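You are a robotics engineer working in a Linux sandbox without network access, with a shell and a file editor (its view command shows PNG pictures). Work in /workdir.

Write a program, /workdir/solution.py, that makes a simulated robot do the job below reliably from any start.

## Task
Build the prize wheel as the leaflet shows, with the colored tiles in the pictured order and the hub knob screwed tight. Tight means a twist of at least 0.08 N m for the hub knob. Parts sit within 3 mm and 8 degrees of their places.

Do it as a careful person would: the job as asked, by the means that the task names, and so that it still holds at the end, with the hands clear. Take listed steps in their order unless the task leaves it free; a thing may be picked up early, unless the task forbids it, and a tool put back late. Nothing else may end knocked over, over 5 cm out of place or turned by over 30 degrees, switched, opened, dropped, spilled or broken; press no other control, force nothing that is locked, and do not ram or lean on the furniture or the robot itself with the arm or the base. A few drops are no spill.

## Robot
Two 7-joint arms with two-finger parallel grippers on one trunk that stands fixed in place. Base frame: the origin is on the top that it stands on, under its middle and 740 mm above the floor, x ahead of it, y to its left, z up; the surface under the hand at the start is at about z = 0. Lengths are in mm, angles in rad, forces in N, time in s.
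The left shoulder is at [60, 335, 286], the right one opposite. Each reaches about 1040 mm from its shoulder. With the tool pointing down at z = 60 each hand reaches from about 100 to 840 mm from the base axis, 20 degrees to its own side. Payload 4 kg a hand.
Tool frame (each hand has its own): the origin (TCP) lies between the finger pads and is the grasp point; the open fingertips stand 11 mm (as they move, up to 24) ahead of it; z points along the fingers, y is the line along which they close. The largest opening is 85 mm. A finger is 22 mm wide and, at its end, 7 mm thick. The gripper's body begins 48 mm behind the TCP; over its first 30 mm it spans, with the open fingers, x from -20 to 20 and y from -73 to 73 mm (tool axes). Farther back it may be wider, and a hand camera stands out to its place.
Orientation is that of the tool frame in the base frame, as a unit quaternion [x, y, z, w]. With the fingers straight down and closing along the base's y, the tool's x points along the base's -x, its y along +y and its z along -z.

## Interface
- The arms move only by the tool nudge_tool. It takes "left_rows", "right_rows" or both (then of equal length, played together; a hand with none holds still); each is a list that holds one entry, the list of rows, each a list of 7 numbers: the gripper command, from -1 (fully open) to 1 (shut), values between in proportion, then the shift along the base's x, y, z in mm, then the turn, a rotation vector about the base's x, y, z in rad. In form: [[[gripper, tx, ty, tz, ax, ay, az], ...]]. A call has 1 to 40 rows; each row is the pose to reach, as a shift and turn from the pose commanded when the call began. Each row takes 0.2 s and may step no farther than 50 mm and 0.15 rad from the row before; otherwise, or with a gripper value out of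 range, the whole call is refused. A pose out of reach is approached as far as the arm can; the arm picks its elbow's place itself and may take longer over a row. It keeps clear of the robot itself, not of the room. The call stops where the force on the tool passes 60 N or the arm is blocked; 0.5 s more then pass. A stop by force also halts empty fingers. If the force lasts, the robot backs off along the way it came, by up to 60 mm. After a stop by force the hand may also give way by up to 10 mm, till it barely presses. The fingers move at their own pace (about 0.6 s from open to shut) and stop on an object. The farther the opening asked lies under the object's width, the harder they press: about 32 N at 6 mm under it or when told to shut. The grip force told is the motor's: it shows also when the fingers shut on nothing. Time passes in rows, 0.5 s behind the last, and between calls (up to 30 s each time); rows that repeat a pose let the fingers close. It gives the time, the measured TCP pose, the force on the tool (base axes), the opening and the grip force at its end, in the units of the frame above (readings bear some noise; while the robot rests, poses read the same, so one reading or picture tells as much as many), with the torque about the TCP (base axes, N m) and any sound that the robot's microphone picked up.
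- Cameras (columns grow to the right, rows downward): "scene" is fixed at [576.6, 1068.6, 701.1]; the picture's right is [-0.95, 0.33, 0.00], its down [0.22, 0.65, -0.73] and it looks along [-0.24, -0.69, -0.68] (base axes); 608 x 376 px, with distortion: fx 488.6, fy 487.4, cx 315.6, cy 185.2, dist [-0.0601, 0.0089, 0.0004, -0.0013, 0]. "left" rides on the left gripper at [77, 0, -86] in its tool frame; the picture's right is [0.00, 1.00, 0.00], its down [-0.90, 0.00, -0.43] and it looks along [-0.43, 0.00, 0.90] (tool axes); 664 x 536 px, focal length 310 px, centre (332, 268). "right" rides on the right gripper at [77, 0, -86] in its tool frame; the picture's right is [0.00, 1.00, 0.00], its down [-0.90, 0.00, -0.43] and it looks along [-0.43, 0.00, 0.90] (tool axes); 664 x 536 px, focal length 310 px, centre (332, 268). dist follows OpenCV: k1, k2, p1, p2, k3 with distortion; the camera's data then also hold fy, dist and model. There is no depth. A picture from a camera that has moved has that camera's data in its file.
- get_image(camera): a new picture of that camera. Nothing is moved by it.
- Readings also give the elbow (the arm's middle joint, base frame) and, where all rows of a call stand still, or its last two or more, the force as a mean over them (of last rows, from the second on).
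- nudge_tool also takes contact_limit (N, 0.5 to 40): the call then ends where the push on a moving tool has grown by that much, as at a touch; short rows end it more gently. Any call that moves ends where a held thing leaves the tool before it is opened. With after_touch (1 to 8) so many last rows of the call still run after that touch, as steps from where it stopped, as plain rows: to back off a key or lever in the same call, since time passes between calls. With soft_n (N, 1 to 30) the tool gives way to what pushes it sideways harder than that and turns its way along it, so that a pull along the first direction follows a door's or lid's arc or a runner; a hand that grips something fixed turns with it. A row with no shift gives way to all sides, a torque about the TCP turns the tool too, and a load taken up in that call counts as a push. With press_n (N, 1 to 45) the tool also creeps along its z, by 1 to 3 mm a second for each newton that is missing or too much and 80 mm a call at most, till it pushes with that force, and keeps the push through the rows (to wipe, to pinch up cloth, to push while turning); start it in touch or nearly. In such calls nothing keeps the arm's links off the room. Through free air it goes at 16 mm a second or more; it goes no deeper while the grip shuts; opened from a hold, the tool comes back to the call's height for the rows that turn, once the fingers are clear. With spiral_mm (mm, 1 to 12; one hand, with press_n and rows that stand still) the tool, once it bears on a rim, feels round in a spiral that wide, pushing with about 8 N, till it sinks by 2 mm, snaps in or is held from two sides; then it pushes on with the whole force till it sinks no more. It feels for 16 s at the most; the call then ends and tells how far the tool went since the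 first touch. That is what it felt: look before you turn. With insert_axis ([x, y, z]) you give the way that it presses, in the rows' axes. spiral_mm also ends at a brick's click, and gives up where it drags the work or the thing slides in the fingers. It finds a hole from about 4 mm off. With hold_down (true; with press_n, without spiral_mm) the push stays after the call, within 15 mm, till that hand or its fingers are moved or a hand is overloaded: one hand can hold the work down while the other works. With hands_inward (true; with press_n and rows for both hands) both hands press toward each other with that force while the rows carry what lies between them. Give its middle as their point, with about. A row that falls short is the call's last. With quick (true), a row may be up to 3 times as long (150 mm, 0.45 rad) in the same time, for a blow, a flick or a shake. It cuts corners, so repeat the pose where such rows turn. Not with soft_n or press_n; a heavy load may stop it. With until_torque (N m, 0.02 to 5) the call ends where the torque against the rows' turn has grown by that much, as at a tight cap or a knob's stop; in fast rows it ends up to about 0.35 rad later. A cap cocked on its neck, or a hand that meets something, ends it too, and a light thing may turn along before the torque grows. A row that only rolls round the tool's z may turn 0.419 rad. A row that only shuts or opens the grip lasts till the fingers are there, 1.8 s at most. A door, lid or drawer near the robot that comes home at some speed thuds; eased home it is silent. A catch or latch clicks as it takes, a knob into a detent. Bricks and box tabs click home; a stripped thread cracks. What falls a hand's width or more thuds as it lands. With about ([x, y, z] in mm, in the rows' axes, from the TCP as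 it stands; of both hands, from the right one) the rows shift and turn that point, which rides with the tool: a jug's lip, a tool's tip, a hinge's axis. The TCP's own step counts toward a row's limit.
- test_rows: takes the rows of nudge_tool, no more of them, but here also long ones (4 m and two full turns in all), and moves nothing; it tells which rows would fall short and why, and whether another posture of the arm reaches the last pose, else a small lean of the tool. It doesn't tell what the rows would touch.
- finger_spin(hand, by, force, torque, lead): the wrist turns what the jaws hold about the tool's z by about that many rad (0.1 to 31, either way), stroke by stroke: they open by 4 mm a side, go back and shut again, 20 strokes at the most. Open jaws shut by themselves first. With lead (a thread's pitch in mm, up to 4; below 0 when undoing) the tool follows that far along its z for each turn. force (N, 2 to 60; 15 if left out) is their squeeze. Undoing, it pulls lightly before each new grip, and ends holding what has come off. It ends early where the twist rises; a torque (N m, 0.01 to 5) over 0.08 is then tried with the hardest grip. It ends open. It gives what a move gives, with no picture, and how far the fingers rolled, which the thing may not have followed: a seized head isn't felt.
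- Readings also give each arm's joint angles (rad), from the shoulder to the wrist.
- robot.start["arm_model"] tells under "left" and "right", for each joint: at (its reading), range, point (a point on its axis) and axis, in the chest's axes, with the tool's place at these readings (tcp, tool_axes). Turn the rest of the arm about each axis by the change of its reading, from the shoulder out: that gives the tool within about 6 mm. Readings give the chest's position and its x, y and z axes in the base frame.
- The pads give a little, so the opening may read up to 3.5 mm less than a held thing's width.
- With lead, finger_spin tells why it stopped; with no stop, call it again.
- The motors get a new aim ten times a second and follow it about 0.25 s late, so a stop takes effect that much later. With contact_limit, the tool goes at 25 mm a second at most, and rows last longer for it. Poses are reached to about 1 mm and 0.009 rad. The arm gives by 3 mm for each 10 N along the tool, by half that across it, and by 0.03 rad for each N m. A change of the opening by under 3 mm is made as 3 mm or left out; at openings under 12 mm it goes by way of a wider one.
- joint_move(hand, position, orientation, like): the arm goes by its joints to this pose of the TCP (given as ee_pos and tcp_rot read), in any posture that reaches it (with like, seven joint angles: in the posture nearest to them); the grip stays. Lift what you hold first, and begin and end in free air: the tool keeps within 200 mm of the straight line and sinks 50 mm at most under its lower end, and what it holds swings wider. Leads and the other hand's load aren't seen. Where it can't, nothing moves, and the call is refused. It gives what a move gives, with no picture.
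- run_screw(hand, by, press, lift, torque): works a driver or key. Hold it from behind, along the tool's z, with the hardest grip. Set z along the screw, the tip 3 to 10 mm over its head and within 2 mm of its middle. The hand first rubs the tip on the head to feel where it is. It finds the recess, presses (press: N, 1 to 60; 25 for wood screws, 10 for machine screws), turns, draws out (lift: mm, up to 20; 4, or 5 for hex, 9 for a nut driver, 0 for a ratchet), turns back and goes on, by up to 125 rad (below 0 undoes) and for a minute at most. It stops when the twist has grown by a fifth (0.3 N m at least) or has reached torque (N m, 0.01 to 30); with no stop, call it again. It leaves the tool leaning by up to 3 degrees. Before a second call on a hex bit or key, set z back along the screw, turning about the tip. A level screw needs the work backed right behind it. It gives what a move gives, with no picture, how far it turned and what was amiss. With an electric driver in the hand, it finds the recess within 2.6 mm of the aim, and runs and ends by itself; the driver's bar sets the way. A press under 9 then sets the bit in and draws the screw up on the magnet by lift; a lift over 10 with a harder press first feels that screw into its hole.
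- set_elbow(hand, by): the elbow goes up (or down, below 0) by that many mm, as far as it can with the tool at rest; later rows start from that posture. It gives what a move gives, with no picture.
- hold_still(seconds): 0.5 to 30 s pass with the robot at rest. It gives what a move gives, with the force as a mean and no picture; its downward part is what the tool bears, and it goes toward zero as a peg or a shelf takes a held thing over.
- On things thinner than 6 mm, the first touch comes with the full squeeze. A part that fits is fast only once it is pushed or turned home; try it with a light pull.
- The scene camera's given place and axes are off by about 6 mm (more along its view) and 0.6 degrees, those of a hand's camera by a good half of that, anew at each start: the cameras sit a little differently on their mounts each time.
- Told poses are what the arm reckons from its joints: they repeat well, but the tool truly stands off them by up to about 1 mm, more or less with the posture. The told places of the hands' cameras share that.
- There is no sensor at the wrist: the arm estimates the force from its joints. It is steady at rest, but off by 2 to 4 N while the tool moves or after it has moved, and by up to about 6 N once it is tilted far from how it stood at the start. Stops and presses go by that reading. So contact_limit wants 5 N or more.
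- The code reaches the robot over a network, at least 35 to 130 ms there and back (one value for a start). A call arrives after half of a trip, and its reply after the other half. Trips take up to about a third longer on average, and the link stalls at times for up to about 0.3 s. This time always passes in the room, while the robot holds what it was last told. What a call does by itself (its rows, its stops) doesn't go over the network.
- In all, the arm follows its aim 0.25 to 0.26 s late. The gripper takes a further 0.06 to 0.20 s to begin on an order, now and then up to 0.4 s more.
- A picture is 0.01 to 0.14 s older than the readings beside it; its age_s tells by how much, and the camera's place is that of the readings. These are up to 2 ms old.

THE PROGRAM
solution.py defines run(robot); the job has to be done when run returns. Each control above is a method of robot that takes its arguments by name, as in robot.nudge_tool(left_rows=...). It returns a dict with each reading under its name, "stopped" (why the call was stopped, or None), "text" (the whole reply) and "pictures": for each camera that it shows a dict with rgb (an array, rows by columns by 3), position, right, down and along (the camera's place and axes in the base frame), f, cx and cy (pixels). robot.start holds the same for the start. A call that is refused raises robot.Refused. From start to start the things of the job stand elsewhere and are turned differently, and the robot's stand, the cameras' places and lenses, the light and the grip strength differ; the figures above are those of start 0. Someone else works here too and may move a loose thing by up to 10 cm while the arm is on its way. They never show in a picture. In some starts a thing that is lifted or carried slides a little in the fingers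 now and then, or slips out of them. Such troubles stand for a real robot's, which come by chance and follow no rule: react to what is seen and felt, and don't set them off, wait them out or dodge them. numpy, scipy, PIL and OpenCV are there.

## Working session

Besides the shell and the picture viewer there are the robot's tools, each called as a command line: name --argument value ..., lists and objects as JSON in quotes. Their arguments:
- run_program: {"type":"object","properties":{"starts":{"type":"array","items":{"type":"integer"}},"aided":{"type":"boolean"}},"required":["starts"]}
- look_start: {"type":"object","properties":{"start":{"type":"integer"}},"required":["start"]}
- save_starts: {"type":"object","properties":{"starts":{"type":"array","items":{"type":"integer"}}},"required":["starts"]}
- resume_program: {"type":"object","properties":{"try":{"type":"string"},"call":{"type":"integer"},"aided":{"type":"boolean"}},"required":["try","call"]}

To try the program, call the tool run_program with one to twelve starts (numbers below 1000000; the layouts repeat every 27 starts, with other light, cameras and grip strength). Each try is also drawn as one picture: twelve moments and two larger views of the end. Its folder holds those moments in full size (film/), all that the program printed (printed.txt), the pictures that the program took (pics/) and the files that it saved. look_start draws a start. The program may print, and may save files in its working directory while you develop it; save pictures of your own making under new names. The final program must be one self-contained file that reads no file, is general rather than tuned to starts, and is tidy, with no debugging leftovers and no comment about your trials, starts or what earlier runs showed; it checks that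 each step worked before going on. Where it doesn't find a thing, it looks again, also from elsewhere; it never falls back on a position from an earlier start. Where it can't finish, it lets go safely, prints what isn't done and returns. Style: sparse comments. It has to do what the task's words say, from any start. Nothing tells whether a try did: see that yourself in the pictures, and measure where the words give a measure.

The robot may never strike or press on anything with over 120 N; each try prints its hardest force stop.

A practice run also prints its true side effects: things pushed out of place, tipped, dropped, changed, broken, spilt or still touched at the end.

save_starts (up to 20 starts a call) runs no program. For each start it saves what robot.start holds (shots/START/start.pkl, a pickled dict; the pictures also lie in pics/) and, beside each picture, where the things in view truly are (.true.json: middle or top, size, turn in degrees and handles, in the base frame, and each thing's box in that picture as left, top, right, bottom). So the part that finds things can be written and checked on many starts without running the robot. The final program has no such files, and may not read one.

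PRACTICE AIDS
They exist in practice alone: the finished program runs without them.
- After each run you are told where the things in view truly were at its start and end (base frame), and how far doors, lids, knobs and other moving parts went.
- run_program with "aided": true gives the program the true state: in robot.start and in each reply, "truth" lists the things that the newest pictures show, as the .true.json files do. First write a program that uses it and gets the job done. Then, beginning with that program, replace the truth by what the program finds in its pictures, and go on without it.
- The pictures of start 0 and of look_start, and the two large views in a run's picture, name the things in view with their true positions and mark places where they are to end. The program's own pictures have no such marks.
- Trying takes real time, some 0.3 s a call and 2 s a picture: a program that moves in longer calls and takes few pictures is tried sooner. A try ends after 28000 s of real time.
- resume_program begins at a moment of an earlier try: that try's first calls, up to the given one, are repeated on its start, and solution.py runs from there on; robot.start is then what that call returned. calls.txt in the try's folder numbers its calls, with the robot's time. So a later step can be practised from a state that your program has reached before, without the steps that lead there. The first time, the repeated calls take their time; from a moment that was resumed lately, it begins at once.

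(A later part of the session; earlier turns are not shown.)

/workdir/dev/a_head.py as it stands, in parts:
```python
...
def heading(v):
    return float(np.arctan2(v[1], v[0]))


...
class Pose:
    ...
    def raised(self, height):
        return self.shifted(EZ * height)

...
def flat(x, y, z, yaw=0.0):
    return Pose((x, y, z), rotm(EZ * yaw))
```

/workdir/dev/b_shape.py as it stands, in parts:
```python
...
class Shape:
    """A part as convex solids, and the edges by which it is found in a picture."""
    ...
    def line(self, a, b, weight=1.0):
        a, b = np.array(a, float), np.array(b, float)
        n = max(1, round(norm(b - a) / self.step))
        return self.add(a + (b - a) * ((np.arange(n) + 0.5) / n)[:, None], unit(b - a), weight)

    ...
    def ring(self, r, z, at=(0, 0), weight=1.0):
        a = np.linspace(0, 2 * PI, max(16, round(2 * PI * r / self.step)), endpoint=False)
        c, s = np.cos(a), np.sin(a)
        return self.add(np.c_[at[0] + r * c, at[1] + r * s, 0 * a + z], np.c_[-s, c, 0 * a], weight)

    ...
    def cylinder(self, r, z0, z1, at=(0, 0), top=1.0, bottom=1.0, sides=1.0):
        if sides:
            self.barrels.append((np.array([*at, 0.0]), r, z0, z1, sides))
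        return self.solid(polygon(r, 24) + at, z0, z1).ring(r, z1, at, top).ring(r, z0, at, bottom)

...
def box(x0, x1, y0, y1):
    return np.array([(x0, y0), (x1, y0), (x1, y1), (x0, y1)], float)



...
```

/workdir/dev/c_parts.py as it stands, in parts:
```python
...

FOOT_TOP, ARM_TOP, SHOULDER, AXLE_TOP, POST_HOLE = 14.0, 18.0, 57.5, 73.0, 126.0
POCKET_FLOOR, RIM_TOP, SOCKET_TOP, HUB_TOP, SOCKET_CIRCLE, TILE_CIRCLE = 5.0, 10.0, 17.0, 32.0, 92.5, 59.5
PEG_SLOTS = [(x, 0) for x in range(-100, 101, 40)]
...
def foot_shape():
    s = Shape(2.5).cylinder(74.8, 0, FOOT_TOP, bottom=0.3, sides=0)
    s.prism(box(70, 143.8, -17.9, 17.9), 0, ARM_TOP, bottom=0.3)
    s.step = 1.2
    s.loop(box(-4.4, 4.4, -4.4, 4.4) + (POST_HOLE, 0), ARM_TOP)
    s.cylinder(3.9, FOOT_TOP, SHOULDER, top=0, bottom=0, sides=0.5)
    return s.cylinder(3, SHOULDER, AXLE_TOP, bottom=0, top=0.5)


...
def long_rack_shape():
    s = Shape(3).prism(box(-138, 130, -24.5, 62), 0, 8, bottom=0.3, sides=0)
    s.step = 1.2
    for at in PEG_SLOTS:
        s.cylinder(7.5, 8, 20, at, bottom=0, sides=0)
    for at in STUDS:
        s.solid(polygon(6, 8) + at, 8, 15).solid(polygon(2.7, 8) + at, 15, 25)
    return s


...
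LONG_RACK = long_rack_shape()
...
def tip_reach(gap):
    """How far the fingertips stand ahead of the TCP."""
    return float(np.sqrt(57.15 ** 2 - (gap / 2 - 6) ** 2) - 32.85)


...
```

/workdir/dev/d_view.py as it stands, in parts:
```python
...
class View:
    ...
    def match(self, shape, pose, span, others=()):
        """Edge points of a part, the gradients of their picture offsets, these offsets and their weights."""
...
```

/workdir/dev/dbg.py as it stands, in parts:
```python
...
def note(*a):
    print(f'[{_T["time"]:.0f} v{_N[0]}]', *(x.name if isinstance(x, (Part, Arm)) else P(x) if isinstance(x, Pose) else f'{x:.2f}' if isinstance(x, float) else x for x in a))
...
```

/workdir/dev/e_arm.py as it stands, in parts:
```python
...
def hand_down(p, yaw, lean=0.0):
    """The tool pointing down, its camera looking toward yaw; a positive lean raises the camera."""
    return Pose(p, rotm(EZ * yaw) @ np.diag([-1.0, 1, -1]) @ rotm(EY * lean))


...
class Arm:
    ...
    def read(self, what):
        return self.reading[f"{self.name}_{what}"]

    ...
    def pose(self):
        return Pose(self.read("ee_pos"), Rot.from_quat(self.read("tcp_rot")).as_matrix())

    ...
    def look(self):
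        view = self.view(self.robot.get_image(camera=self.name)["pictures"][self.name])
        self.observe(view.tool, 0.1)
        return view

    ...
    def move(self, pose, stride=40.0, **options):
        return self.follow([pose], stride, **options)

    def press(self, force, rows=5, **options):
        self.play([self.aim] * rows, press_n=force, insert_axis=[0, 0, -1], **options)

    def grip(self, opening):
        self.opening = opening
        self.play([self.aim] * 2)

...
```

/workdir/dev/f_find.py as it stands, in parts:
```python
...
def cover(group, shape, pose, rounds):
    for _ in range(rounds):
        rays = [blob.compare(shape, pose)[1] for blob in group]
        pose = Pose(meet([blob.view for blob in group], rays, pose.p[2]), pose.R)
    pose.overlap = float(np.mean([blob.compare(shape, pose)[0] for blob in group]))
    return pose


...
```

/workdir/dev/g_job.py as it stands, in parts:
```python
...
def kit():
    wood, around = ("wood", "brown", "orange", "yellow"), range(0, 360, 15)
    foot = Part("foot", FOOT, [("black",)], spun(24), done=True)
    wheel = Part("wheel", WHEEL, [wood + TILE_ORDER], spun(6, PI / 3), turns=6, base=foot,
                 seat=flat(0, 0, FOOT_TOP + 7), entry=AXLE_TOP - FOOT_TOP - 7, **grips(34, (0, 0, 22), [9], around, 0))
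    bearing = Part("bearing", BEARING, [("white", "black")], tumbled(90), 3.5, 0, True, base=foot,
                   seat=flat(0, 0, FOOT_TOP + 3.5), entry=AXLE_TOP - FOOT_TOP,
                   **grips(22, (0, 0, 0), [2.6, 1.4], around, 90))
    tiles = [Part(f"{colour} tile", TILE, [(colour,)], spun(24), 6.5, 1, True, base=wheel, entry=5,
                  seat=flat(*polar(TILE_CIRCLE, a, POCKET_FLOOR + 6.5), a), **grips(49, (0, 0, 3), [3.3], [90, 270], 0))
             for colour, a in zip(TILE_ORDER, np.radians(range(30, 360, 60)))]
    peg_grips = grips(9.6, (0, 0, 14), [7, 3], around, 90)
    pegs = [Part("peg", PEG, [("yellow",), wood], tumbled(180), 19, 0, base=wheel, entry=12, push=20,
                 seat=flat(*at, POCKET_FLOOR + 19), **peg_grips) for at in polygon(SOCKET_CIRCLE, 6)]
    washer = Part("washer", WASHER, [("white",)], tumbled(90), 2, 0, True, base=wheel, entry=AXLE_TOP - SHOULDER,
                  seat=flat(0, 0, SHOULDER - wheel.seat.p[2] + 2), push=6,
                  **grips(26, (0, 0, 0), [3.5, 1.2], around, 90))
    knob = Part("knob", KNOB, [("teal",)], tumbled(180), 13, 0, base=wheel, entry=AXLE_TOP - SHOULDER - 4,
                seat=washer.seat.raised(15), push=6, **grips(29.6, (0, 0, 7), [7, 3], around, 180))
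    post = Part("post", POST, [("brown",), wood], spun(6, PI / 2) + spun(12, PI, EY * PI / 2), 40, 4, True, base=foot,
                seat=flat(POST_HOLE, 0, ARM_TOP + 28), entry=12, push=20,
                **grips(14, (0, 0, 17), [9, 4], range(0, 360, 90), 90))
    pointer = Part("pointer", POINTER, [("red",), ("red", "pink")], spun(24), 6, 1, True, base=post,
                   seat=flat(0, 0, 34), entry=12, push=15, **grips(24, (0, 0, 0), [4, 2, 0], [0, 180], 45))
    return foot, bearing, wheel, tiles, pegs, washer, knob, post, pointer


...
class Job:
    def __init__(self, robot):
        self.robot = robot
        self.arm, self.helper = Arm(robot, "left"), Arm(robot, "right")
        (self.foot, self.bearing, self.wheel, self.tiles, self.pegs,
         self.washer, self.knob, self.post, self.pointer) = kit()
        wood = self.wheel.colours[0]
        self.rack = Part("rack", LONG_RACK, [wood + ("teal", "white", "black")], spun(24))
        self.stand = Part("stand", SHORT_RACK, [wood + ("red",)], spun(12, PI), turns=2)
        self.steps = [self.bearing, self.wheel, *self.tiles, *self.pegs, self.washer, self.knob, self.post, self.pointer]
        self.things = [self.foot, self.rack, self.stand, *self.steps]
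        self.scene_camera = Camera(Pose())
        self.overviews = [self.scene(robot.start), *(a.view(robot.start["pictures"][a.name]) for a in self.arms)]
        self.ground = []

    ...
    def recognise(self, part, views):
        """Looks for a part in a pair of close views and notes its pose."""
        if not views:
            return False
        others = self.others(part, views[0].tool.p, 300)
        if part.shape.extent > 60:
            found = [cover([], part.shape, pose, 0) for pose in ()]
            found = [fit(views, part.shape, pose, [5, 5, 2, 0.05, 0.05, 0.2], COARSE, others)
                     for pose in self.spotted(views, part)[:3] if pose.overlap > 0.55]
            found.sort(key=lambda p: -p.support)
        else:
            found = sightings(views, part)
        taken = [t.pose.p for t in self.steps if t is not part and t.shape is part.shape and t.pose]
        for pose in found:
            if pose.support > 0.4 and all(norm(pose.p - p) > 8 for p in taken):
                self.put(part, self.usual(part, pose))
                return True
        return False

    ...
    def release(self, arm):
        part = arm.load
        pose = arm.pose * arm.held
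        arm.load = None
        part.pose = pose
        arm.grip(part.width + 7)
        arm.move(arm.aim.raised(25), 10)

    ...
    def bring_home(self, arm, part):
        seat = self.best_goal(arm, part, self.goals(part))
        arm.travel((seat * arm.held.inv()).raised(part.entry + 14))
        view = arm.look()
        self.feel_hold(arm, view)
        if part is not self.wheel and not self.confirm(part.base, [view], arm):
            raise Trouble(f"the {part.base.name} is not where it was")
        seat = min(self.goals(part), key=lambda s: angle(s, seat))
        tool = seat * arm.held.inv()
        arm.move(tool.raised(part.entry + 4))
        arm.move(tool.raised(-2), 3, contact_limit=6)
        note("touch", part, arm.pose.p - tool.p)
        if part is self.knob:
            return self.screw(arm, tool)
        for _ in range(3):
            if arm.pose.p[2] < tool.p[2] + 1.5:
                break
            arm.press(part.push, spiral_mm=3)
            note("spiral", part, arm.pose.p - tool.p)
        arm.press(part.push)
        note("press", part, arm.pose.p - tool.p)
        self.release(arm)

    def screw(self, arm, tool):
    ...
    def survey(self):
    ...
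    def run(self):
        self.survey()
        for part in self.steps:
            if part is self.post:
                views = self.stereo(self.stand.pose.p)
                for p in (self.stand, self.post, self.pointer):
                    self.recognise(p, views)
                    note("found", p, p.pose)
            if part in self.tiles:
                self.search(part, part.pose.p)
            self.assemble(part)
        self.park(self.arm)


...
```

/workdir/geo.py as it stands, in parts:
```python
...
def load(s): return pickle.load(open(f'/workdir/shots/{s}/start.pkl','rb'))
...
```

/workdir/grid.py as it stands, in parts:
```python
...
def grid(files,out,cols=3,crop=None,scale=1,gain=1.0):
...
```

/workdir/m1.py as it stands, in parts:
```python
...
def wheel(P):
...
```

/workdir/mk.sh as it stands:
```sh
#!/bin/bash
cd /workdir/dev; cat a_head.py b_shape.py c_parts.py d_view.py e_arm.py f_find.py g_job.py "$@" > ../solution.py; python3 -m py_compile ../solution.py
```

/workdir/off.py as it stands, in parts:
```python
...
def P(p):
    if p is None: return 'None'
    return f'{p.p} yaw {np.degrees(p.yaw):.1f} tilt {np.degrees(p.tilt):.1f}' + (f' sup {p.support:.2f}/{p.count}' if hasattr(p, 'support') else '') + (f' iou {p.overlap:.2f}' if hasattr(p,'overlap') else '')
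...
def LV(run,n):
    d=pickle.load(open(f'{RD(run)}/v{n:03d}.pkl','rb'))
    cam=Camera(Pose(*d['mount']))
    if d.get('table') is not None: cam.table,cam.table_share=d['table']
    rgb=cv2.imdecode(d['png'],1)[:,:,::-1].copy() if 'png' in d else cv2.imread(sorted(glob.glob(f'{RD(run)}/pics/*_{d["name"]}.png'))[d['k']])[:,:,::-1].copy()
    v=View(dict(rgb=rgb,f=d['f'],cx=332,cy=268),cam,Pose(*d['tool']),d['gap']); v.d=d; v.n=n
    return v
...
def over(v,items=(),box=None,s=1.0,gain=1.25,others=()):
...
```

```bash
cd /workdir; cat runs/011_start0/printed.txt | cut -c1-260 | head -150; ls runs/011_start0 | head -80
```

```text
[20 v3] recognise wheel True [586.96 495.3   -0.28] yaw 44.9 tilt 0.0
[20 v3] calibrated wheel 0.89 [ 77.74   2.06 -91.22]
[35 v6] recognise foot True [387.16 341.01  -0.84] yaw -147.3 tilt 0.0
[39 v8] recognise rack False [399.19 583.67   0.26] yaw 45.7 tilt 0.0 sup 0.51/588 iou 0.95
[44 v10] recognise rack True [370.22 600.98   0.67] yaw -134.7 tilt 0.0
[49 v12] recognise knob True [355.33 597.91  19.7 ] yaw -1.2 tilt 29.8
[49 v12] found knob [355.33 597.91  19.7 ] yaw -1.2 tilt 29.8
[49 v12] recognise washer True [390.8  627.08  17.24] yaw -119.4 tilt 0.0
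[49 v12] found washer [390.8  627.08  17.24] yaw -119.4 tilt 0.0
[49 v12] recognise bearing True [426.06 662.08  21.78] yaw 60.0 tilt 23.9
[49 v12] found bearing [426.06 662.08  21.78] yaw 60.0 tilt 23.9
[52 v13] confirm bearing [427.15 663.3   20.73] yaw 61.2 tilt 10.1 sup 0.62/193 0.62
[54 v14] confirm bearing [426.3  662.75  19.33] yaw 60.6 tilt 0.7 sup 0.72/417 0.73
[63 v15] held bearing [386.03 340.39  89.  ] yaw 47.6 tilt 1.3 sup 0.59/221 [-0.35  0.05  0.8 ] [ 0.  -1.1 -0. ]
[63 v15] confirm foot [386.99 340.53  -0.92] yaw -147.3 tilt 0.0 sup 0.90/308 0.90
[66 v15] touch bearing [ 0.99  0.22 44.64]
[75 v15]     left nudge_tool {'press_n': 12.0, 'spiral_mm': 3} F [-0.1, 1.2, -0.7] gap 20.30 ['the left tool went since the first touch: [0.2, -0.8, -1.2]', 'stopped in row 5 (left hand): it sank and bears again, or is held from two sides; the commanded pose i
[75 v15] spiral bearing [ 1.09 -0.48 43.34]
[83 v15]     left nudge_tool {'press_n': 12.0, 'spiral_mm': 3} F [-0.4, -2.2, 0.2] gap 20.30 ['the left tool went since the first touch: [-0.5, 1.5, -0.5]', 'stopped in row 5 (left hand): it sank and bears again, or is held from two sides; the commanded pose i
[83 v15] spiral bearing [ 0.49  0.92 42.94]
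[91 v15]     left nudge_tool {'press_n': 12.0, 'spiral_mm': 3} F [-1.6, -2.7, 0.5] gap 20.30 ['the left tool went since the first touch: [0.4, 0.2, -0.4]', 'stopped in row 5 (left hand): it sank and bears again, or is held from two sides; the commanded pose is
[91 v15] spiral bearing [ 0.89  1.12 42.64]
[92 v15] press bearing [ 0.89  1.12 42.64]
[96 v16] confirm foot [387.15 341.26  -1.1 ] yaw -147.1 tilt 0.1 sup 0.89/305 0.89
[96 v16] confirm bearing [387.48 341.71  59.7 ] yaw 48.4 tilt 0.4 sup 0.59/251 0.59
[96 v16] seated bearing [ 0.33  0.45 43.3 ]
[99 v17] confirm wheel [586.32 495.57  -0.44] yaw -135.1 tilt 0.0 sup 0.94/722 0.94
[100 v18] confirm wheel [586.49 495.64  -0.13] yaw -135.1 tilt 0.1 sup 0.90/1405 0.86
[108 v19] held wheel [385.46 339.47  85.59] yaw -148.5 tilt 0.2 sup 0.54/444 [-1.68  0.08  0.93] [-0.01 -0.08  1.08]
[112 v19] touch wheel [ 0.74 -0.83 42.94]
[119 v19]     left nudge_tool {'press_n': 12.0, 'spiral_mm': 3} F [-0.3, -1.9, 1.1] gap 31.20 ['the left tool went since the first touch: [-0.6, 2.4, -1.0]', 'stopped in row 5 (left hand): it sank and bears again, or is held from two sides; the commanded pose 
[119 v19] spiral wheel [ 0.24  1.97 42.14]
[126 v19]     left nudge_tool {'press_n': 12.0, 'spiral_mm': 3} F [-0.8, 1.5, 0.7] gap 31.20 ['the left tool went since the first touch: [-0.2, -3.6, -0.2]', 'stopped in row 5 (left hand): it sank and bears again, or is held from two sides; the commanded pose 
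[126 v19] spiral wheel [-0.06 -1.53 41.94]
[133 v19]     left nudge_tool {'press_n': 12.0, 'spiral_mm': 3} F [0.8, -2.0, 1.0] gap 31.20 ['the left tool went since the first touch: [-1.1, 3.9, -0.6]', 'stopped in row 5 (left hand): it sank and bears again, or is held from two sides; the commanded pose i
[133 v19] spiral wheel [-0.76  2.27 41.14]
[135 v19] press wheel [-0.76  2.27 41.14]
[139 v20] confirm foot [387.15 341.26  -1.1 ] yaw -147.1 tilt 0.0 sup 0.00/0 0
[139 v20] confirm wheel [386.13 342.68  61.55] yaw -148.8 tilt 1.3 sup 0.57/683 0.56
[139 v20] seated wheel [-1.02  1.42 41.65]
[143 v22] recognise pink tile True [273.94 153.74   6.52] yaw 136.0 tilt 0.0
[144 v23] confirm pink tile [274.16 153.64   6.85] yaw 136.0 tilt 0.1 sup 0.84/178 0.84
[146 v24] confirm pink tile [273.95 153.63   6.56] yaw 136.1 tilt 0.2 sup 0.82/356 0.85
[163 v26] recognise pink tile True [288.78 174.42   5.9 ] yaw 179.2 tilt 0.0
[164 v27] confirm pink tile [288.61 174.21   6.3 ] yaw 179.5 tilt 0.1 sup 0.81/178 0.80
[166 v28] confirm pink tile [288.68 174.28   6.09] yaw 179.6 tilt 0.1 sup 0.85/356 0.93
[181 v30] recognise pink tile True [288.91 174.6    6.16] yaw -179.9 tilt 0.0
[183 v31] confirm pink tile [288.61 174.76   6.81] yaw 179.9 tilt 0.0 sup 0.82/178 0.82
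[184 v32] confirm pink tile [288.59 174.7    6.59] yaw 179.9 tilt 0.1 sup 0.83/356 0.84
[200 v34] recognise pink tile True [288.33 173.86   6.22] yaw 179.8 tilt 0.0
[202 v35] confirm pink tile [288.24 174.     6.46] yaw 179.9 tilt 0.1 sup 0.84/178 0.85
[203 v36] confirm pink tile [288.27 174.03   6.43] yaw 179.8 tilt 0.1 sup 0.84/356 0.84
[219 v38] recognise pink tile True [288.91 173.82   6.09] yaw -179.6 tilt 0.0
Traceback (most recent call last):
  File "solution.py", line 1262, in run
    Job(robot).run()
    ~~~~~~~~~~~~~~^^
  File "solution.py", line 1254, in run
    self.assemble(part)
    ~~~~~~~~~~~~~^^^^^^
  File "solution.py", line 1183, in assemble
    self.pick(arm, part, grip)
    ~~~~~~~~~^^^^^^^^^^^^^^^^^
  File "solution.py", line 1093, in pick
    (arm.move if views else arm.travel)(approach(part.pose * grip))
                                                 ~~~~~~~~~~^~~~~~
  File "solution.py", line 61, in __mul__
    return Pose(self(other.p), self.R @ other.R)
                     ^^^^^^^
AttributeError: 'NoneType' object has no attribute 'p'
calls.txt
film
film.png
pics
printed.txt
solution.py
v001.pkl
v002.pkl
v003.pkl
v004.pkl
v005.pkl
v006.pkl
v007.pkl
v008.pkl
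v009.pkl
v010.pkl
v011.pkl
v012.pkl
v013.pkl
v014.pkl
v015.pkl
v016.pkl
v017.pkl
v018.pkl
v019.pkl
v020.pkl
v021.pkl
v022.pkl
v023.pkl
v024.pkl
v025.pkl
v026.pkl
v027.pkl
v028.pkl
v029.pkl
v030.pkl
v031.pkl
v032.pkl
v033.pkl
v034.pkl
v035.pkl
v036.pkl
v037.pkl
v038.pkl
```

```bash
cd /workdir; cat > t1.py <<'E'
from off import *
vs=[LV('011',n) for n in (7,8,9,10,11,12)]
rack=flat(399.5,576.5,0,np.radians(45))
grid([over(v,[(LONG_RACK,rack)],s=1) for v in vs],'v/a.png',3)
E
python3 t1.py
```

```text
(no output)
```

View /workdir/v/a.png

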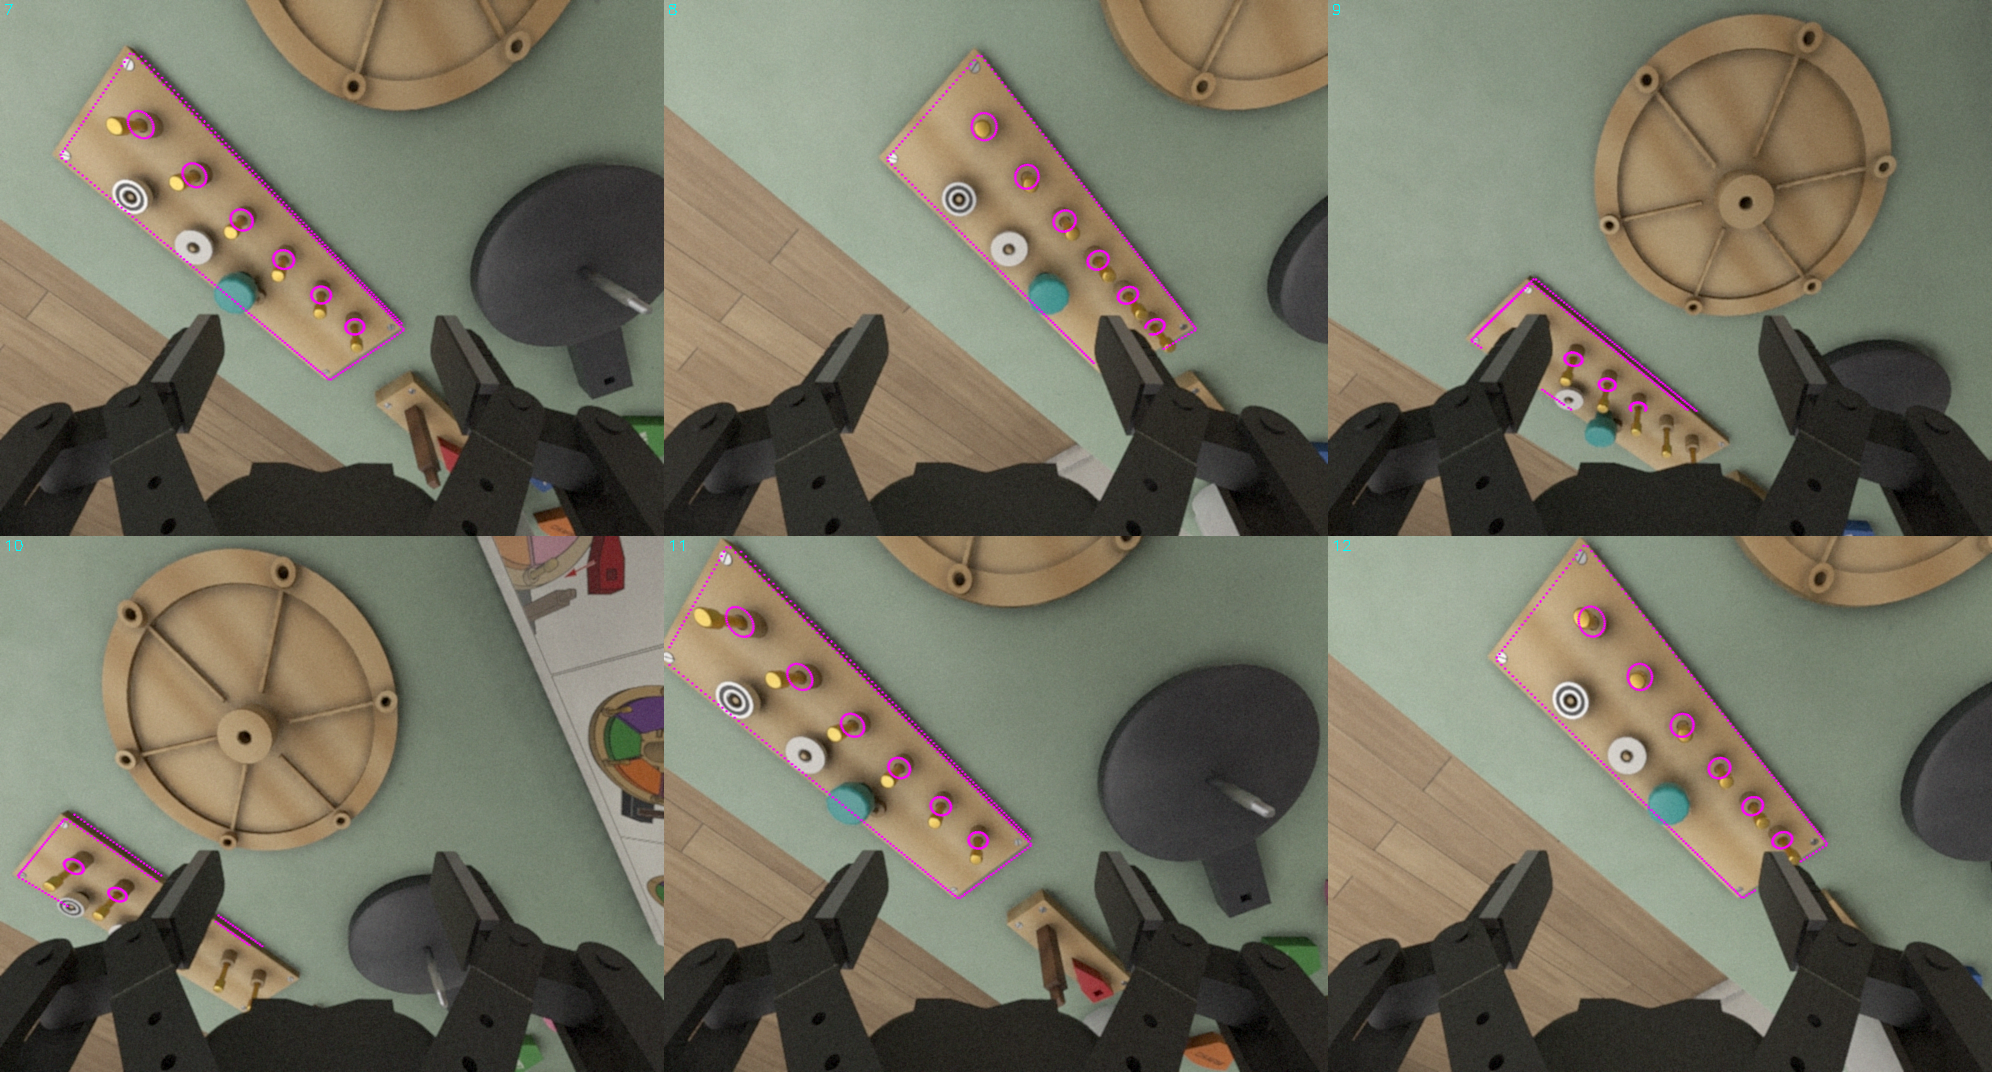

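```bash
cd /workdir; cat > t1.py <<'E'
from off import *
vs=[LV('011',n) for n in (7,8,11,12)]
rack=flat(399.5,576.5,0,np.radians(45))
def score(shape,pose=rack):
    t=0;n=0
    for v in vs:
        X,G,o,w,f=v.match(shape,pose,1.5)
        t+=(w*np.exp(-o**2/0.5)).sum(); n+=len(o)
    return t/max(n,1)
for name,rng,mk in [('x0',np.arange(-145,-128,.5),lambda a,z:Shape(2).line((a,-15,z),(a,55,z))),('x1',np.arange(125,145,.5),lambda a,z:Shape(2).line((a,-15,z),(a,55,z))),
   ('y0',np.arange(-32,-18,.5),lambda a,z:Shape(2).line((-120,a,z),(120,a,z))),('y1',np.arange(56,72,.5),lambda a,z:Shape(2).line((-120,a,z),(120,a,z)))]:
    for z in (0,7,8,9):
        s=[score(mk(a,z)) for a in rng]; print(name,z,rng[np.argmax(s)],round(max(s),2))
for z in (16,18,19,20,21,22):
    rng=np.arange(5,9,.25); s=[]
    for r in rng:
        sh=Shape(1)
        for at in PEG_SLOTS: sh.ring(r,z,at)
        s.append(score(sh))
    print('sock',z,rng[np.argmax(s)],max(s))
E
python3 t1.py
```

```text
x0 0 -139.0 0.38
x0 7 -135.5 0.81
x0 8 -134.5 0.83
x0 9 -134.0 0.9
x1 0 137.0 0.25
x1 7 134.5 0.72
x1 8 134.5 0.63
x1 9 134.0 0.63
y0 0 -28.0 0.6
y0 7 -24.5 0.84
y0 8 -25.0 0.76
y0 9 -25.0 0.68
y1 0 68.0 0.46
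y1 7 65.5 0.8
y1 8 65.0 0.73
y1 9 64.5 0.6
sock 16 5.75 0.2741703684857187
sock 18 6.75 0.2853131444349897
sock 19 7.0 0.3268538059452176
sock 20 7.25 0.35566440091684787
sock 21 7.5 0.27861476029388615
sock 22 8.25 0.20073939752048722
```

```bash
cd /workdir; head -12 runs/011_start0/calls.txt | cut -c1-200; cat dev/x3.py dev/x2.py; cat runs/015_start0/printed.txt | cut -c1-200 | head -30; head -5 runs/015_start0/calls.txt | cut -c1-150; tail -3 runs/015_start0/calls.txt | cut -c1-150; nproc; free -g
```

```text
1 8.5 s nudge_tool
2 11.9 s nudge_tool
3 12.0 s get_image
4 16.1 s nudge_tool
5 16.2 s get_image
6 20.4 s nudge_tool
7 20.6 s get_image
8 21.1 s get_image
9 25.8 s get_image
10 30.7 s nudge_tool
11 30.8 s get_image
12 33.7 s nudge_tool
np.set_printoptions(precision=2, suppress=True, linewidth=170)
def run(robot):
    a=Arm(robot,'left')
    def show(t): print(t,a.reading['time'],a.pose.p,a.read('ft_force'),a.gap,a.reading['stopped'])
    a.grip(32); a.move(a.aim.raised(12)); a.look(); a.grip(12); show('closed'); a.look()
    for f in (8,15,22,30,38,45):
        a.press(f,8); show(f)
    a.look()
    a.grip(30); a.move(a.aim.raised(70)); a.look()
def run(robot):
    a=Arm(robot,'left'); a.told_mount=Pose([77,0,-85.7],Rot.from_matrix(np.array([[0,1,0],[-0.9027,0,-0.4302],[-0.4302,0,0.9027]]).T).as_matrix())
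    a.travel(hand_down([420,330,100],-2),0); robot.hold_still(seconds=1)
    v0=a.look(); cmd=np.zeros(3); out=[]
    def go(*ds):
        ds=np.array(ds,float)
        a.reading=robot.nudge_tool(left_rows=[[[-1,*map(float,d),0,0,0] for d in ds]]); cmd[:]+=ds[-1]
        v=_look(a); out.append(f'{cmd} {v.tool.p-v0.tool.p} e{v.tool.p-v0.tool.p-cmd} {a.read("elbow")}')
    for ax in (EY,EX):
        for s in [1]*5+[-1]*5: go(ax*0.4*s)
    out.append('dither')
    for d in ([0,0,0],[0,.3,0],[0,.3,0],[.3,0,0],[.3,0,0],[-.6,-.6,0],[0,0,0]):
        d=np.array(d); go(d+[2,2,4],d+[1,1,2],d,d)
    out.append('down')
    for k in range(5): go([0,0,-1.5],[0,0,-3],[0,0,-3])
    print('\n'.join(out))
closed 70.1 [387.6 340.3  96.2] [1.2, -0.9, -0.1] 11.7 None
8 72.5 [387.6 341.   89.2] [0.4, -1.1, 6.9] 11.7 None
15 74.7 [387.7 340.9  88.8] [-1.7, -0.5, 14.4] 11.7 None
22 76.9 [387.7 340.8  87.6] [-3.6, -0.2, 21.6] 11.7 None
30 79.1 [387.6 340.7  79.9] [-5.2, -1.3, 25.0] 11.7 None
38 81.3 [387.7 340.7  59.8] [-3.7, 1.1, 25.8] 12.0 None
45 83.5 [387.7 340.2  49. ] [-6.7, -0.8, 45.5] 12.7 None
1 8.5 s nudge_tool
2 11.9 s nudge_tool
3 12.0 s get_image
4 16.1 s nudge_tool
5 16.2 s get_image
52 86.1 s nudge_tool
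53 87.3 s nudge_tool
54 87.4 s get_image
2
               total        used        free      shared  buff/cache   available
Mem:               3           0           3           0           0           3
Swap:              0           0           0
```

```bash
cd /workdir; python3 - <<'E'
import re
def sub(f,a,b):
    s=open(f).read(); assert a in s,(f,a); open(f,'w').write(s.replace(a,b))
c='dev/c_parts.py'
sub(c,"FOOT_TOP, ARM_TOP, SHOULDER, AXLE_TOP, POST_HOLE = 14.0, 18.0, 57.5, 73.0, 126.0","FOOT_TOP, SHOULDER, AXLE_TOP, POST_HOLE = 18.0, 57.5, 73.0, 126.0")
sub(c,"s = Shape(2.5).cylinder(74.8, 0, FOOT_TOP, bottom=0.3, sides=0)","s = Shape(2.5).cylinder(74.8, 0, 14, bottom=0.3, sides=0)")
sub(c,"ARM_TOP","FOOT_TOP")
sub(c,"box(-138, 130, -24.5, 62)","box(-135, 135, -25, 65)")
sub(c,"s.cylinder(7.5, 8, 20, at, bottom=0, sides=0)","s.cylinder(7.2, 8, 20, at, top=0.3, bottom=0, sides=0).cylinder(4.7, 38, 45.6, at, bottom=0, sides=0)")
g='dev/g_job.py'
sub(g,"ARM_TOP","FOOT_TOP")
sub(g,"seat=flat(0, 0, SHOULDER - wheel.seat.p[2] + 2)","seat=flat(0, 0, HUB_TOP + 2)")
sub(g,"            found = [cover([], part.shape, pose, 0) for pose in ()]\n","")
sub(g,"""        for _ in range(3):
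            if arm.pose.p[2] < tool.p[2] + 1.5:
                break
            arm.press(part.push, spiral_mm=3)
            note("spiral", part, arm.pose.p - tool.p)
        arm.press(part.push)
        note("press", part, arm.pose.p - tool.p)
        self.release(arm)
""","""        for f in (8, 14):
            arm.press(f)
            note("press", part, f, arm.pose.p - tool.p, arm.read("ft_force"))
            arm.look()
        self.release(arm)
        if part in (self.bearing, self.wheel):
            arm.grip(12)
        else:
            arm.grip(0)
        top = seat(part.shape.cloud)[:, 2].max()
        arm.move(hand_down([*seat.p[:2], arm.aim.p[2]], heading(-arm.aim.R[:, 0]), 0) if arm.aim.tilt > 3.1 else arm.aim)
        arm.move(arm.aim.raised(-45), 5, contact_limit=6)
        for f in (10, 20, 30, 38, 45, 45)[:6 if part in (self.bearing, self.wheel) else 3]:
            arm.press(f, 8)
            note("tamp", part, f, arm.pose.p[2] - tip_reach(arm.gap) - top, arm.read("ft_force"))
        arm.look()
        arm.move(arm.aim.raised(25), 10)
        arm.opening = 60
        part.pose = seat
""")
sub(g,"""        self.survey()
        for part in self.steps:
""","""        if not self.ground:
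            self.survey()
        for part in self.steps:
            if part.done:
                continue
            checkpoint(self, part)
""")
E
cat >> dev/dbg.py <<'E'
class _Count:
    def __init__(self, robot): self.r, self.n, self.start = robot, 0, robot.start; self.Refused = robot.Refused
    def __getattr__(self, k):
        f = getattr(self.r, k)
        def g(**a):
            self.n += 1
            return f(**a)
        return g
_SKIP = object()
def _enc(job, x):
    if isinstance(x, Pose): return ('@P', x.p, x.R)
    if isinstance(x, Part): return ('@T', job.things.index(x))
    if isinstance(x, Arm): return ('@A', x.name)
    if isinstance(x, (list, set, tuple)):
        r = [_enc(job, y) for y in x]
        return _SKIP if any(y is _SKIP for y in r) else ('@L', type(x).__name__, r)
    if x is None or isinstance(x, (int, float, str, bool, np.ndarray, np.generic)): return x
    return _SKIP
def _dec(job, arms, x):
    if isinstance(x, tuple):
        if x[0] == '@P': return Pose(x[1], x[2])
        if x[0] == '@T': return job.things[x[1]]
        if x[0] == '@A': return arms[x[1]]
        return {'list': list, 'set': set, 'tuple': tuple}[x[1]](_dec(job, arms, y) for y in x[2])
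    return x
_STATIC = {'things', 'steps', 'grips', 'rests', 'colours', 'tiles', 'pegs', 'overviews', 'entry', 'push', 'width', 'level', 'seat', 'base', 'name'}
def _objs(job):
    arms = sorted(job.arms, key=lambda a: a.name)
    return [job, *job.things, *arms, *(a.camera for a in arms), job.scene_camera]
def checkpoint(job, part):
    state = [{k: e for k, v in vars(o).items() if k not in _STATIC and (e := _enc(job, v)) is not _SKIP} for o in _objs(job)]
    _pk.dump((job.robot.n, state), open(f'ck{job.robot.n}.pkl', 'wb'))
    note('CHECKPOINT', job.robot.n, part)
def run(robot):
    r = _Count(robot)
    job = Job(r)
    if robot.start['time'] > 1:
        r.n, state = _pk.load(open(open('/workdir/resume.txt').read().strip(), 'rb'))
        arms = {a.name: a for a in job.arms}
        for o, s in zip(_objs(job), state):
            for k, v in s.items(): setattr(o, k, _dec(job, arms, v))
    job.run()
E
sed -i 's/self.overviews = \[self.scene(robot.start), \*(a.view(robot.start\["pictures"\]\[a.name\]) for a in self.arms)\]/self.overviews = [self.scene(robot.start), *(a.view(robot.start["pictures"][a.name]) for a in self.arms)] if robot.start["time"] < 1 else []/' dev/g_job.py
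./mk.sh dbg.py
```

```text
(no output)
```

run_program --starts '[0]'

```text
start 0: the program crashed; ended at 214 s after 147 calls; force stops 1, the hardest at 60 N; side effects: none; picture: runs/016_start0/film.png
truly, at the start (base frame, mm): prize wheel foot middle [359.0, 322.0, 36.0], turned -147.0 degrees; ball bearing middle [427.0, 662.0, 19.0], turned -135.0 degrees; wooden wheel middle [587.0, 496.0, 16.0], turned -135.0 degrees; prize tile middle [274.0, 154.0, 7.0], turned -134.0 degrees; brass peg middle [470.0, 647.0, 27.0], turned -135.0 degrees; prize tile middle [144.0, 273.0, 7.0], turned -152.0 degrees; brass peg middle [442.0, 619.0, 27.0], turned -135.0 degrees; prize tile middle [103.0, 104.0, 7.0], turned -122.0 degrees; brass peg middle [414.0, 590.0, 27.0], turned -135.0 degrees; prize tile middle [187.0, 53.0, 7.0], turned -113.0 degrees; brass peg middle [385.0, 562.0, 27.0], turned -135.0 degrees; prize tile middle [193.0, 186.0, 7.0], turned -147.0 degrees; brass peg middle [357.0, 534.0, 27.0], turned -135.0 degrees; prize tile middle [28.0, 210.0, 7.0], turned -120.0 degrees; brass peg middle [329.0, 506.0, 27.0], turned -135.0 degrees; nylon washer middle [391.0, 627.0, 17.0], turned -135.0 degrees
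truly, at the end (base frame, mm): prize wheel foot middle [359.0, 322.0, 36.0], turned -147.0 degrees; wooden wheel middle [388.0, 341.0, 41.0], turned -139.0 degrees; prize tile middle [290.0, 175.0, 7.0], turned -90.0 degrees; brass peg middle [470.0, 647.0, 27.0], turned -135.0 degrees; prize tile middle [144.0, 273.0, 7.0], turned -152.0 degrees; brass peg middle [442.0, 619.0, 27.0], turned -135.0 degrees; prize tile middle [103.0, 104.0, 7.0], turned -122.0 degrees; brass peg middle [414.0, 590.0, 27.0], turned -135.0 degrees; prize tile middle [187.0, 53.0, 7.0], turned -113.0 degrees; brass peg middle [385.0, 562.0, 27.0], turned -135.0 degrees; prize tile middle [193.0, 186.0, 7.0], turned -147.0 degrees; brass peg middle [357.0, 534.0, 27.0], turned -135.0 degrees; prize tile middle [28.0, 210.0, 7.0], turned -120.0 degrees; brass peg middle [329.0, 506.0, 27.0], turned -135.0 degrees; nylon washer middle [391.0, 627.0, 17.0], turned -135.0 degrees; pointer post middle [231.0, 440.0, 44.0], turned -135.0 degrees
est at 60 N']
[195 v37]     left nudge_tool {} F [-1.2, -1.5, 1.4] gap 84.80 ['stops so far: 1, the hardest at 60 N']
[195 v38] recognise pink tile True [289.87 174.11   5.7 ] yaw -179.5 tilt 0.0
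[197 v38]     left nudge_tool {} F [-0.8, -2.4, 1.0] gap 62.90 ['stops so far: 1, the hardest at 60 N']
[197 v39] confirm pink tile [289.7  174.14   6.52] yaw -179.6 tilt 0.1 sup 0.78/178 0.79
[198 v39]     left nudge_tool {} F [0.7, -1.9, -1.8] gap 62.90 ['stops so far: 1, the hardest at 60 N']
[198 v40] confirm pink tile [289.68 174.26   6.51] yaw -179.6 tilt 0.1 sup 0.84/356 0.89
[201 v40]     left nudge_tool {'contact_limit': 7} F [-0.1, -1.6, -0.2] gap 62.90 ['stops so far: 1, the hardest at 60 N']
[203 v40]     left nudge_tool {} F [-0.1, -0.7, 0.1] gap 48.90 ['stops so far: 1, the hardest at 60 N']
[204 v40]     left nudge_tool {} F [-0.5, -1.9, -0.8] gap 48.90 ['stops so far: 1, the hardest at 60 N']
[206 v40]     left nudge_tool {} F [-0.5, -1.4, 0.5] gap 48.90 ['stops so far: 1, the hardest at 60 N']
[208 v40]     left nudge_tool {'contact_limit': 6} F [0.7, -0.8, 2.6] gap 48.90 ['stops so far: 1, the hardest at 60 N']
[209 v40]     left nudge_tool {} F [0.9, -1.2, -2.6] gap 55.90 ['stops so far: 1, the hardest at 60 N']
[210 v40]     left nudge_tool {} F [0.5, -2.1, -1.1] gap 55.90 ['stops so far: 1, the hardest at 60 N']
[212 v40]     left nudge_tool {} F [-2.2, -0.1, -0.3] gap 84.80 ['stops so far: 1, the hardest at 60 N']
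[214 v41]     left nudge_tool {} F [-1.3, -2.9, -1.5] gap 84.80 ['stops so far: 1, the hardest at 60 N']
[214 v42] recognise pink tile True [289.31 174.6    6.35] yaw -179.6 tilt 0.0
Traceback (most recent call last):
  File "solution.py", line 1366, in run
    job.run()
    ~~~~~~~^^
  File "solution.py", line 1268, in run
    self.assemble(part)
    ~~~~~~~~~~~~~^^^^^^
  File "solution.py", line 1193, in assemble
    self.pick(arm, part, grip)
    ~~~~~~~~~^^^^^^^^^^^^^^^^^
  File "solution.py", line 1092, in pick
    (arm.move if views else arm.travel)(approach(part.pose * grip))
                                                 ~~~~~~~~~~^~~~~~
  File "solution.py", line 61, in __mul__
    return Pose(self(other.p), self.R @ other.R)
                     ^^^^^^^
AttributeError: 'NoneType' object has no attribute 'p'
```

```bash
cd /workdir; grep -v "stops so far: 1, the hardest at 60 N'\]$" runs/016_start0/printed.txt | cut -c1-250 | head -70
```

```text
[20 v3] recognise wheel True [587.02 495.24  -0.29] yaw 44.9 tilt 0.0
[20 v3] calibrated wheel 0.89 [ 77.71   2.09 -91.25]
[37 v6] recognise foot True [387.23 341.1   -0.85] yaw -147.3 tilt 0.0
[41 v8] recognise rack True [399.23 576.4   -0.77] yaw 44.9 tilt 0.0
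[46 v10] recognise knob True [355.4  594.49  20.45] yaw 32.7 tilt 36.9
[46 v10] found knob [355.4  594.49  20.45] yaw 32.7 tilt 36.9
[46 v10] recognise washer True [390.5  627.22  16.58] yaw -59.2 tilt 0.0
[46 v10] found washer [390.5  627.22  16.58] yaw -59.2 tilt 0.0
[46 v10] recognise bearing True [425.65 662.44  19.97] yaw 0.5 tilt 19.0
[46 v10] found bearing [425.65 662.44  19.97] yaw 0.5 tilt 19.0
[46 v10] CHECKPOINT 23 bearing
[49 v11] confirm bearing [426.65 662.89  19.7 ] yaw 1.6 tilt 3.0 sup 0.76/267 0.77
[50 v12] confirm bearing [426.84 662.84  19.81] yaw 1.6 tilt 0.1 sup 0.75/535 0.75
[59 v13] held bearing [387.45 340.64  89.07] yaw -12.3 tilt 0.2 sup 0.62/213 [-0.11  0.09  0.77] [ 0.03  0.03 -0.  ]
[59 v13] confirm foot [387.15 340.81  -1.  ] yaw -147.7 tilt 0.1 sup 0.89/293 0.89
[63 v13] touch bearing [ 0.65 -0.3  42.35]
[64 v13] press bearing 8 [ 0.75 -0.3  41.95] [-3.5, 0.0, 7.8]
[66 v14] press bearing 14 [ 1.15 -0.3  40.85] [-4.2, -1.2, 15.5]
[75 v15] tamp bearing 10 40.20 [-2.5, -0.6, 9.6]
[78 v15] tamp bearing 20 40.20 [-4.9, -0.5, 20.2]
[80 v15] tamp bearing 30 32.80 [-6.3, 1.5, 24.9]
[82 v15] tamp bearing 38 14.60 [-5.7, 0.0, 28.5]
[84 v15] tamp bearing 45 0.70 [-7.3, -1.3, 44.4]
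[86 v15] tamp bearing 45 0.70 [-7.3, -1.2, 44.2]
[88 v16]     left nudge_tool {} F [0.4, 0.3, 0.5] gap 11.70 ['stops so far: 1, the hardest at 60 N', 'stopped in row 4 (left hand): the force on the tool passed its limit at 60 N (the readings are from after the stop); the commanded pose is now the m
[89 v17] confirm foot [387.02 340.93  -1.16] yaw -147.2 tilt 0.1 sup 0.87/354 0.87
[89 v17] confirm bearing [387.75 340.68  20.88] yaw -12.2 tilt 0.0 sup 0.61/226 0.62
[89 v17] seated bearing [ 0.73 -0.25  0.55]
[89 v17] CHECKPOINT 53 wheel
[92 v18] confirm wheel [586.74 496.1   -0.22] yaw -135.1 tilt 0.1 sup 0.95/724 0.95
[94 v19] confirm wheel [586.61 495.91  -0.3 ] yaw -135.1 tilt 0.1 sup 0.89/1413 0.85
[101 v20] held wheel [385.95 339.92  85.45] yaw -147.0 tilt 0.2 sup 0.58/448 [-0.26  0.04  0.44] [0.05 0.3  0.2 ]
[107 v20]     left nudge_tool {'contact_limit': 6} F [-1.0, -1.5, 0.4] gap 31.70 ['stops so far: 1, the hardest at 60 N', "stopped in row 20 (left hand): the force on the tool changed by as much as was asked; the commanded pose now lies on the row's 
[107 v20] touch wheel [0.98 0.07 0.79]
[109 v20] press wheel 8 [0.98 0.07 0.79] [-2.1, -1.7, 5.7]
[111 v21] press wheel 14 [0.98 0.07 0.79] [-3.2, -1.7, 10.9]
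[118 v22]     left nudge_tool {'contact_limit': 6} F [0.3, -2.2, 1.9] gap 12.00 ['stops so far: 1, the hardest at 60 N', "stopped in row 3 (left hand): the force on the tool changed by as much as was asked; the commanded pose now lies on the row's li
[120 v22] tamp wheel 10 1.06 [-2.1, -2.8, 11.7]
[122 v22] tamp wheel 20 0.96 [-2.4, -3.4, 19.1]
[125 v22] tamp wheel 30 0.96 [-5.4, -2.9, 29.7]
[127 v22] tamp wheel 38 0.86 [-6.2, -3.1, 39.7]
[129 v22] tamp wheel 45 0.86 [-6.9, -3.0, 44.7]
[131 v22] tamp wheel 45 0.76 [-7.1, -2.9, 45.0]
[134 v24] confirm foot [387.56 340.77  -1.07] yaw -147.4 tilt 0.1 sup 0.90/129 0.90
[134 v24] confirm wheel [387.53 340.97  24.65] yaw -146.8 tilt 0.1 sup 0.60/716 0.61
[134 v24] seated wheel [-0.03  0.2   0.73]
[134 v24] CHECKPOINT 83 pink tile
[138 v26] recognise pink tile True [273.74 153.69   6.25] yaw 136.0 tilt 0.0
[140 v27] confirm pink tile [274.04 153.77   6.8 ] yaw 136.1 tilt 0.0 sup 0.84/178 0.85
[141 v28] confirm pink tile [273.93 153.75   6.59] yaw 136.1 tilt 0.2 sup 0.84/356 0.87
[152 v28]     left nudge_tool {'contact_limit': 6} F [1.7, -1.8, 0.6] gap 48.90 ['stops so far: 1, the hardest at 60 N', "stopped in row 6 (left hand): the force on the tool changed by as much as was asked; the commanded pose now lies on the row's li
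[158 v30] recognise pink tile True [289.51 174.39   6.28] yaw 179.9 tilt 0.0
[160 v31] confirm pink tile [289.46 174.52   6.63] yaw 179.9 tilt 0.1 sup 0.83/178 0.84
[162 v32] confirm pink tile [289.42 174.54   6.52] yaw 179.9 tilt 0.1 sup 0.82/356 0.81
[177 v34] recognise pink tile True [289.49 174.27   6.11] yaw -179.6 tilt 0.0
[178 v35] confirm pink tile [289.43 174.88   6.97] yaw -179.7 tilt 0.1 sup 0.80/178 0.80
[180 v36] confirm pink tile [289.59 174.66   6.58] yaw -179.7 tilt 0.1 sup 0.81/356 0.82
[190 v36]     left nudge_tool {'contact_limit': 6} F [-2.9, -2.1, -0.4] gap 48.90 ['stops so far: 1, the hardest at 60 N', "stopped in row 6 (left hand): the force on the tool changed by as much as was asked; the commanded pose now lies on the row's 
[195 v38] recognise pink tile True [289.87 174.11   5.7 ] yaw -179.5 tilt 0.0
[197 v39] confirm pink tile [289.7  174.14   6.52] yaw -179.6 tilt 0.1 sup 0.78/178 0.79
[198 v40] confirm pink tile [289.68 174.26   6.51] yaw -179.6 tilt 0.1 sup 0.84/356 0.89
[214 v42] recognise pink tile True [289.31 174.6    6.35] yaw -179.6 tilt 0.0
Traceback (most recent call last):
  File "solution.py", line 1366, in run
    job.run()
    ~~~~~~~^^
```

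```bash
cd /workdir; grep -n "passed its limit" runs/016_start0/printed.txt; sed -n 44,54p runs/016_start0/calls.txt; cat > t1.py <<'E'
from off import *
vs=[LV('016',n) for n in (15,16,17,23,24)]
grid([over(v,s=0.9) for v in vs],'v/a.png',3)
for v in vs: print(v.n,P(v.tool),v.gap)
E
python3 t1.py
```

```text
25:[88 v16]     left nudge_tool {} F [0.4, 0.3, 0.5] gap 11.70 ['stops so far: 1, the hardest at 60 N', 'stopped in row 4 (left hand): the force on the tool passed its limit at 60 N (the readings are from after the stop); the commanded pose is now the measured one']
44 75.3 s nudge_tool
45 77.5 s nudge_tool
46 79.7 s nudge_tool
47 81.9 s nudge_tool
48 84.1 s nudge_tool
49 86.3 s nudge_tool
50 86.5 s get_image
51 87.9 s nudge_tool
52 89.3 s nudge_tool
53 89.4 s get_image
54 92.0 s nudge_tool
15 [387.67 340.74  83.44] yaw 2.2 tilt 179.7 20.3
16 [386.01 341.2   49.05] yaw 2.1 tilt 179.8 12.0
17 [386.17 341.55 134.28] yaw 2.1 tilt 179.8 60.1
23 [387.41 340.94  81.05] yaw 18.1 tilt 179.8 12.7
24 [386.16 340.87 133.42] yaw 18.1 tilt 179.9 60.3
```

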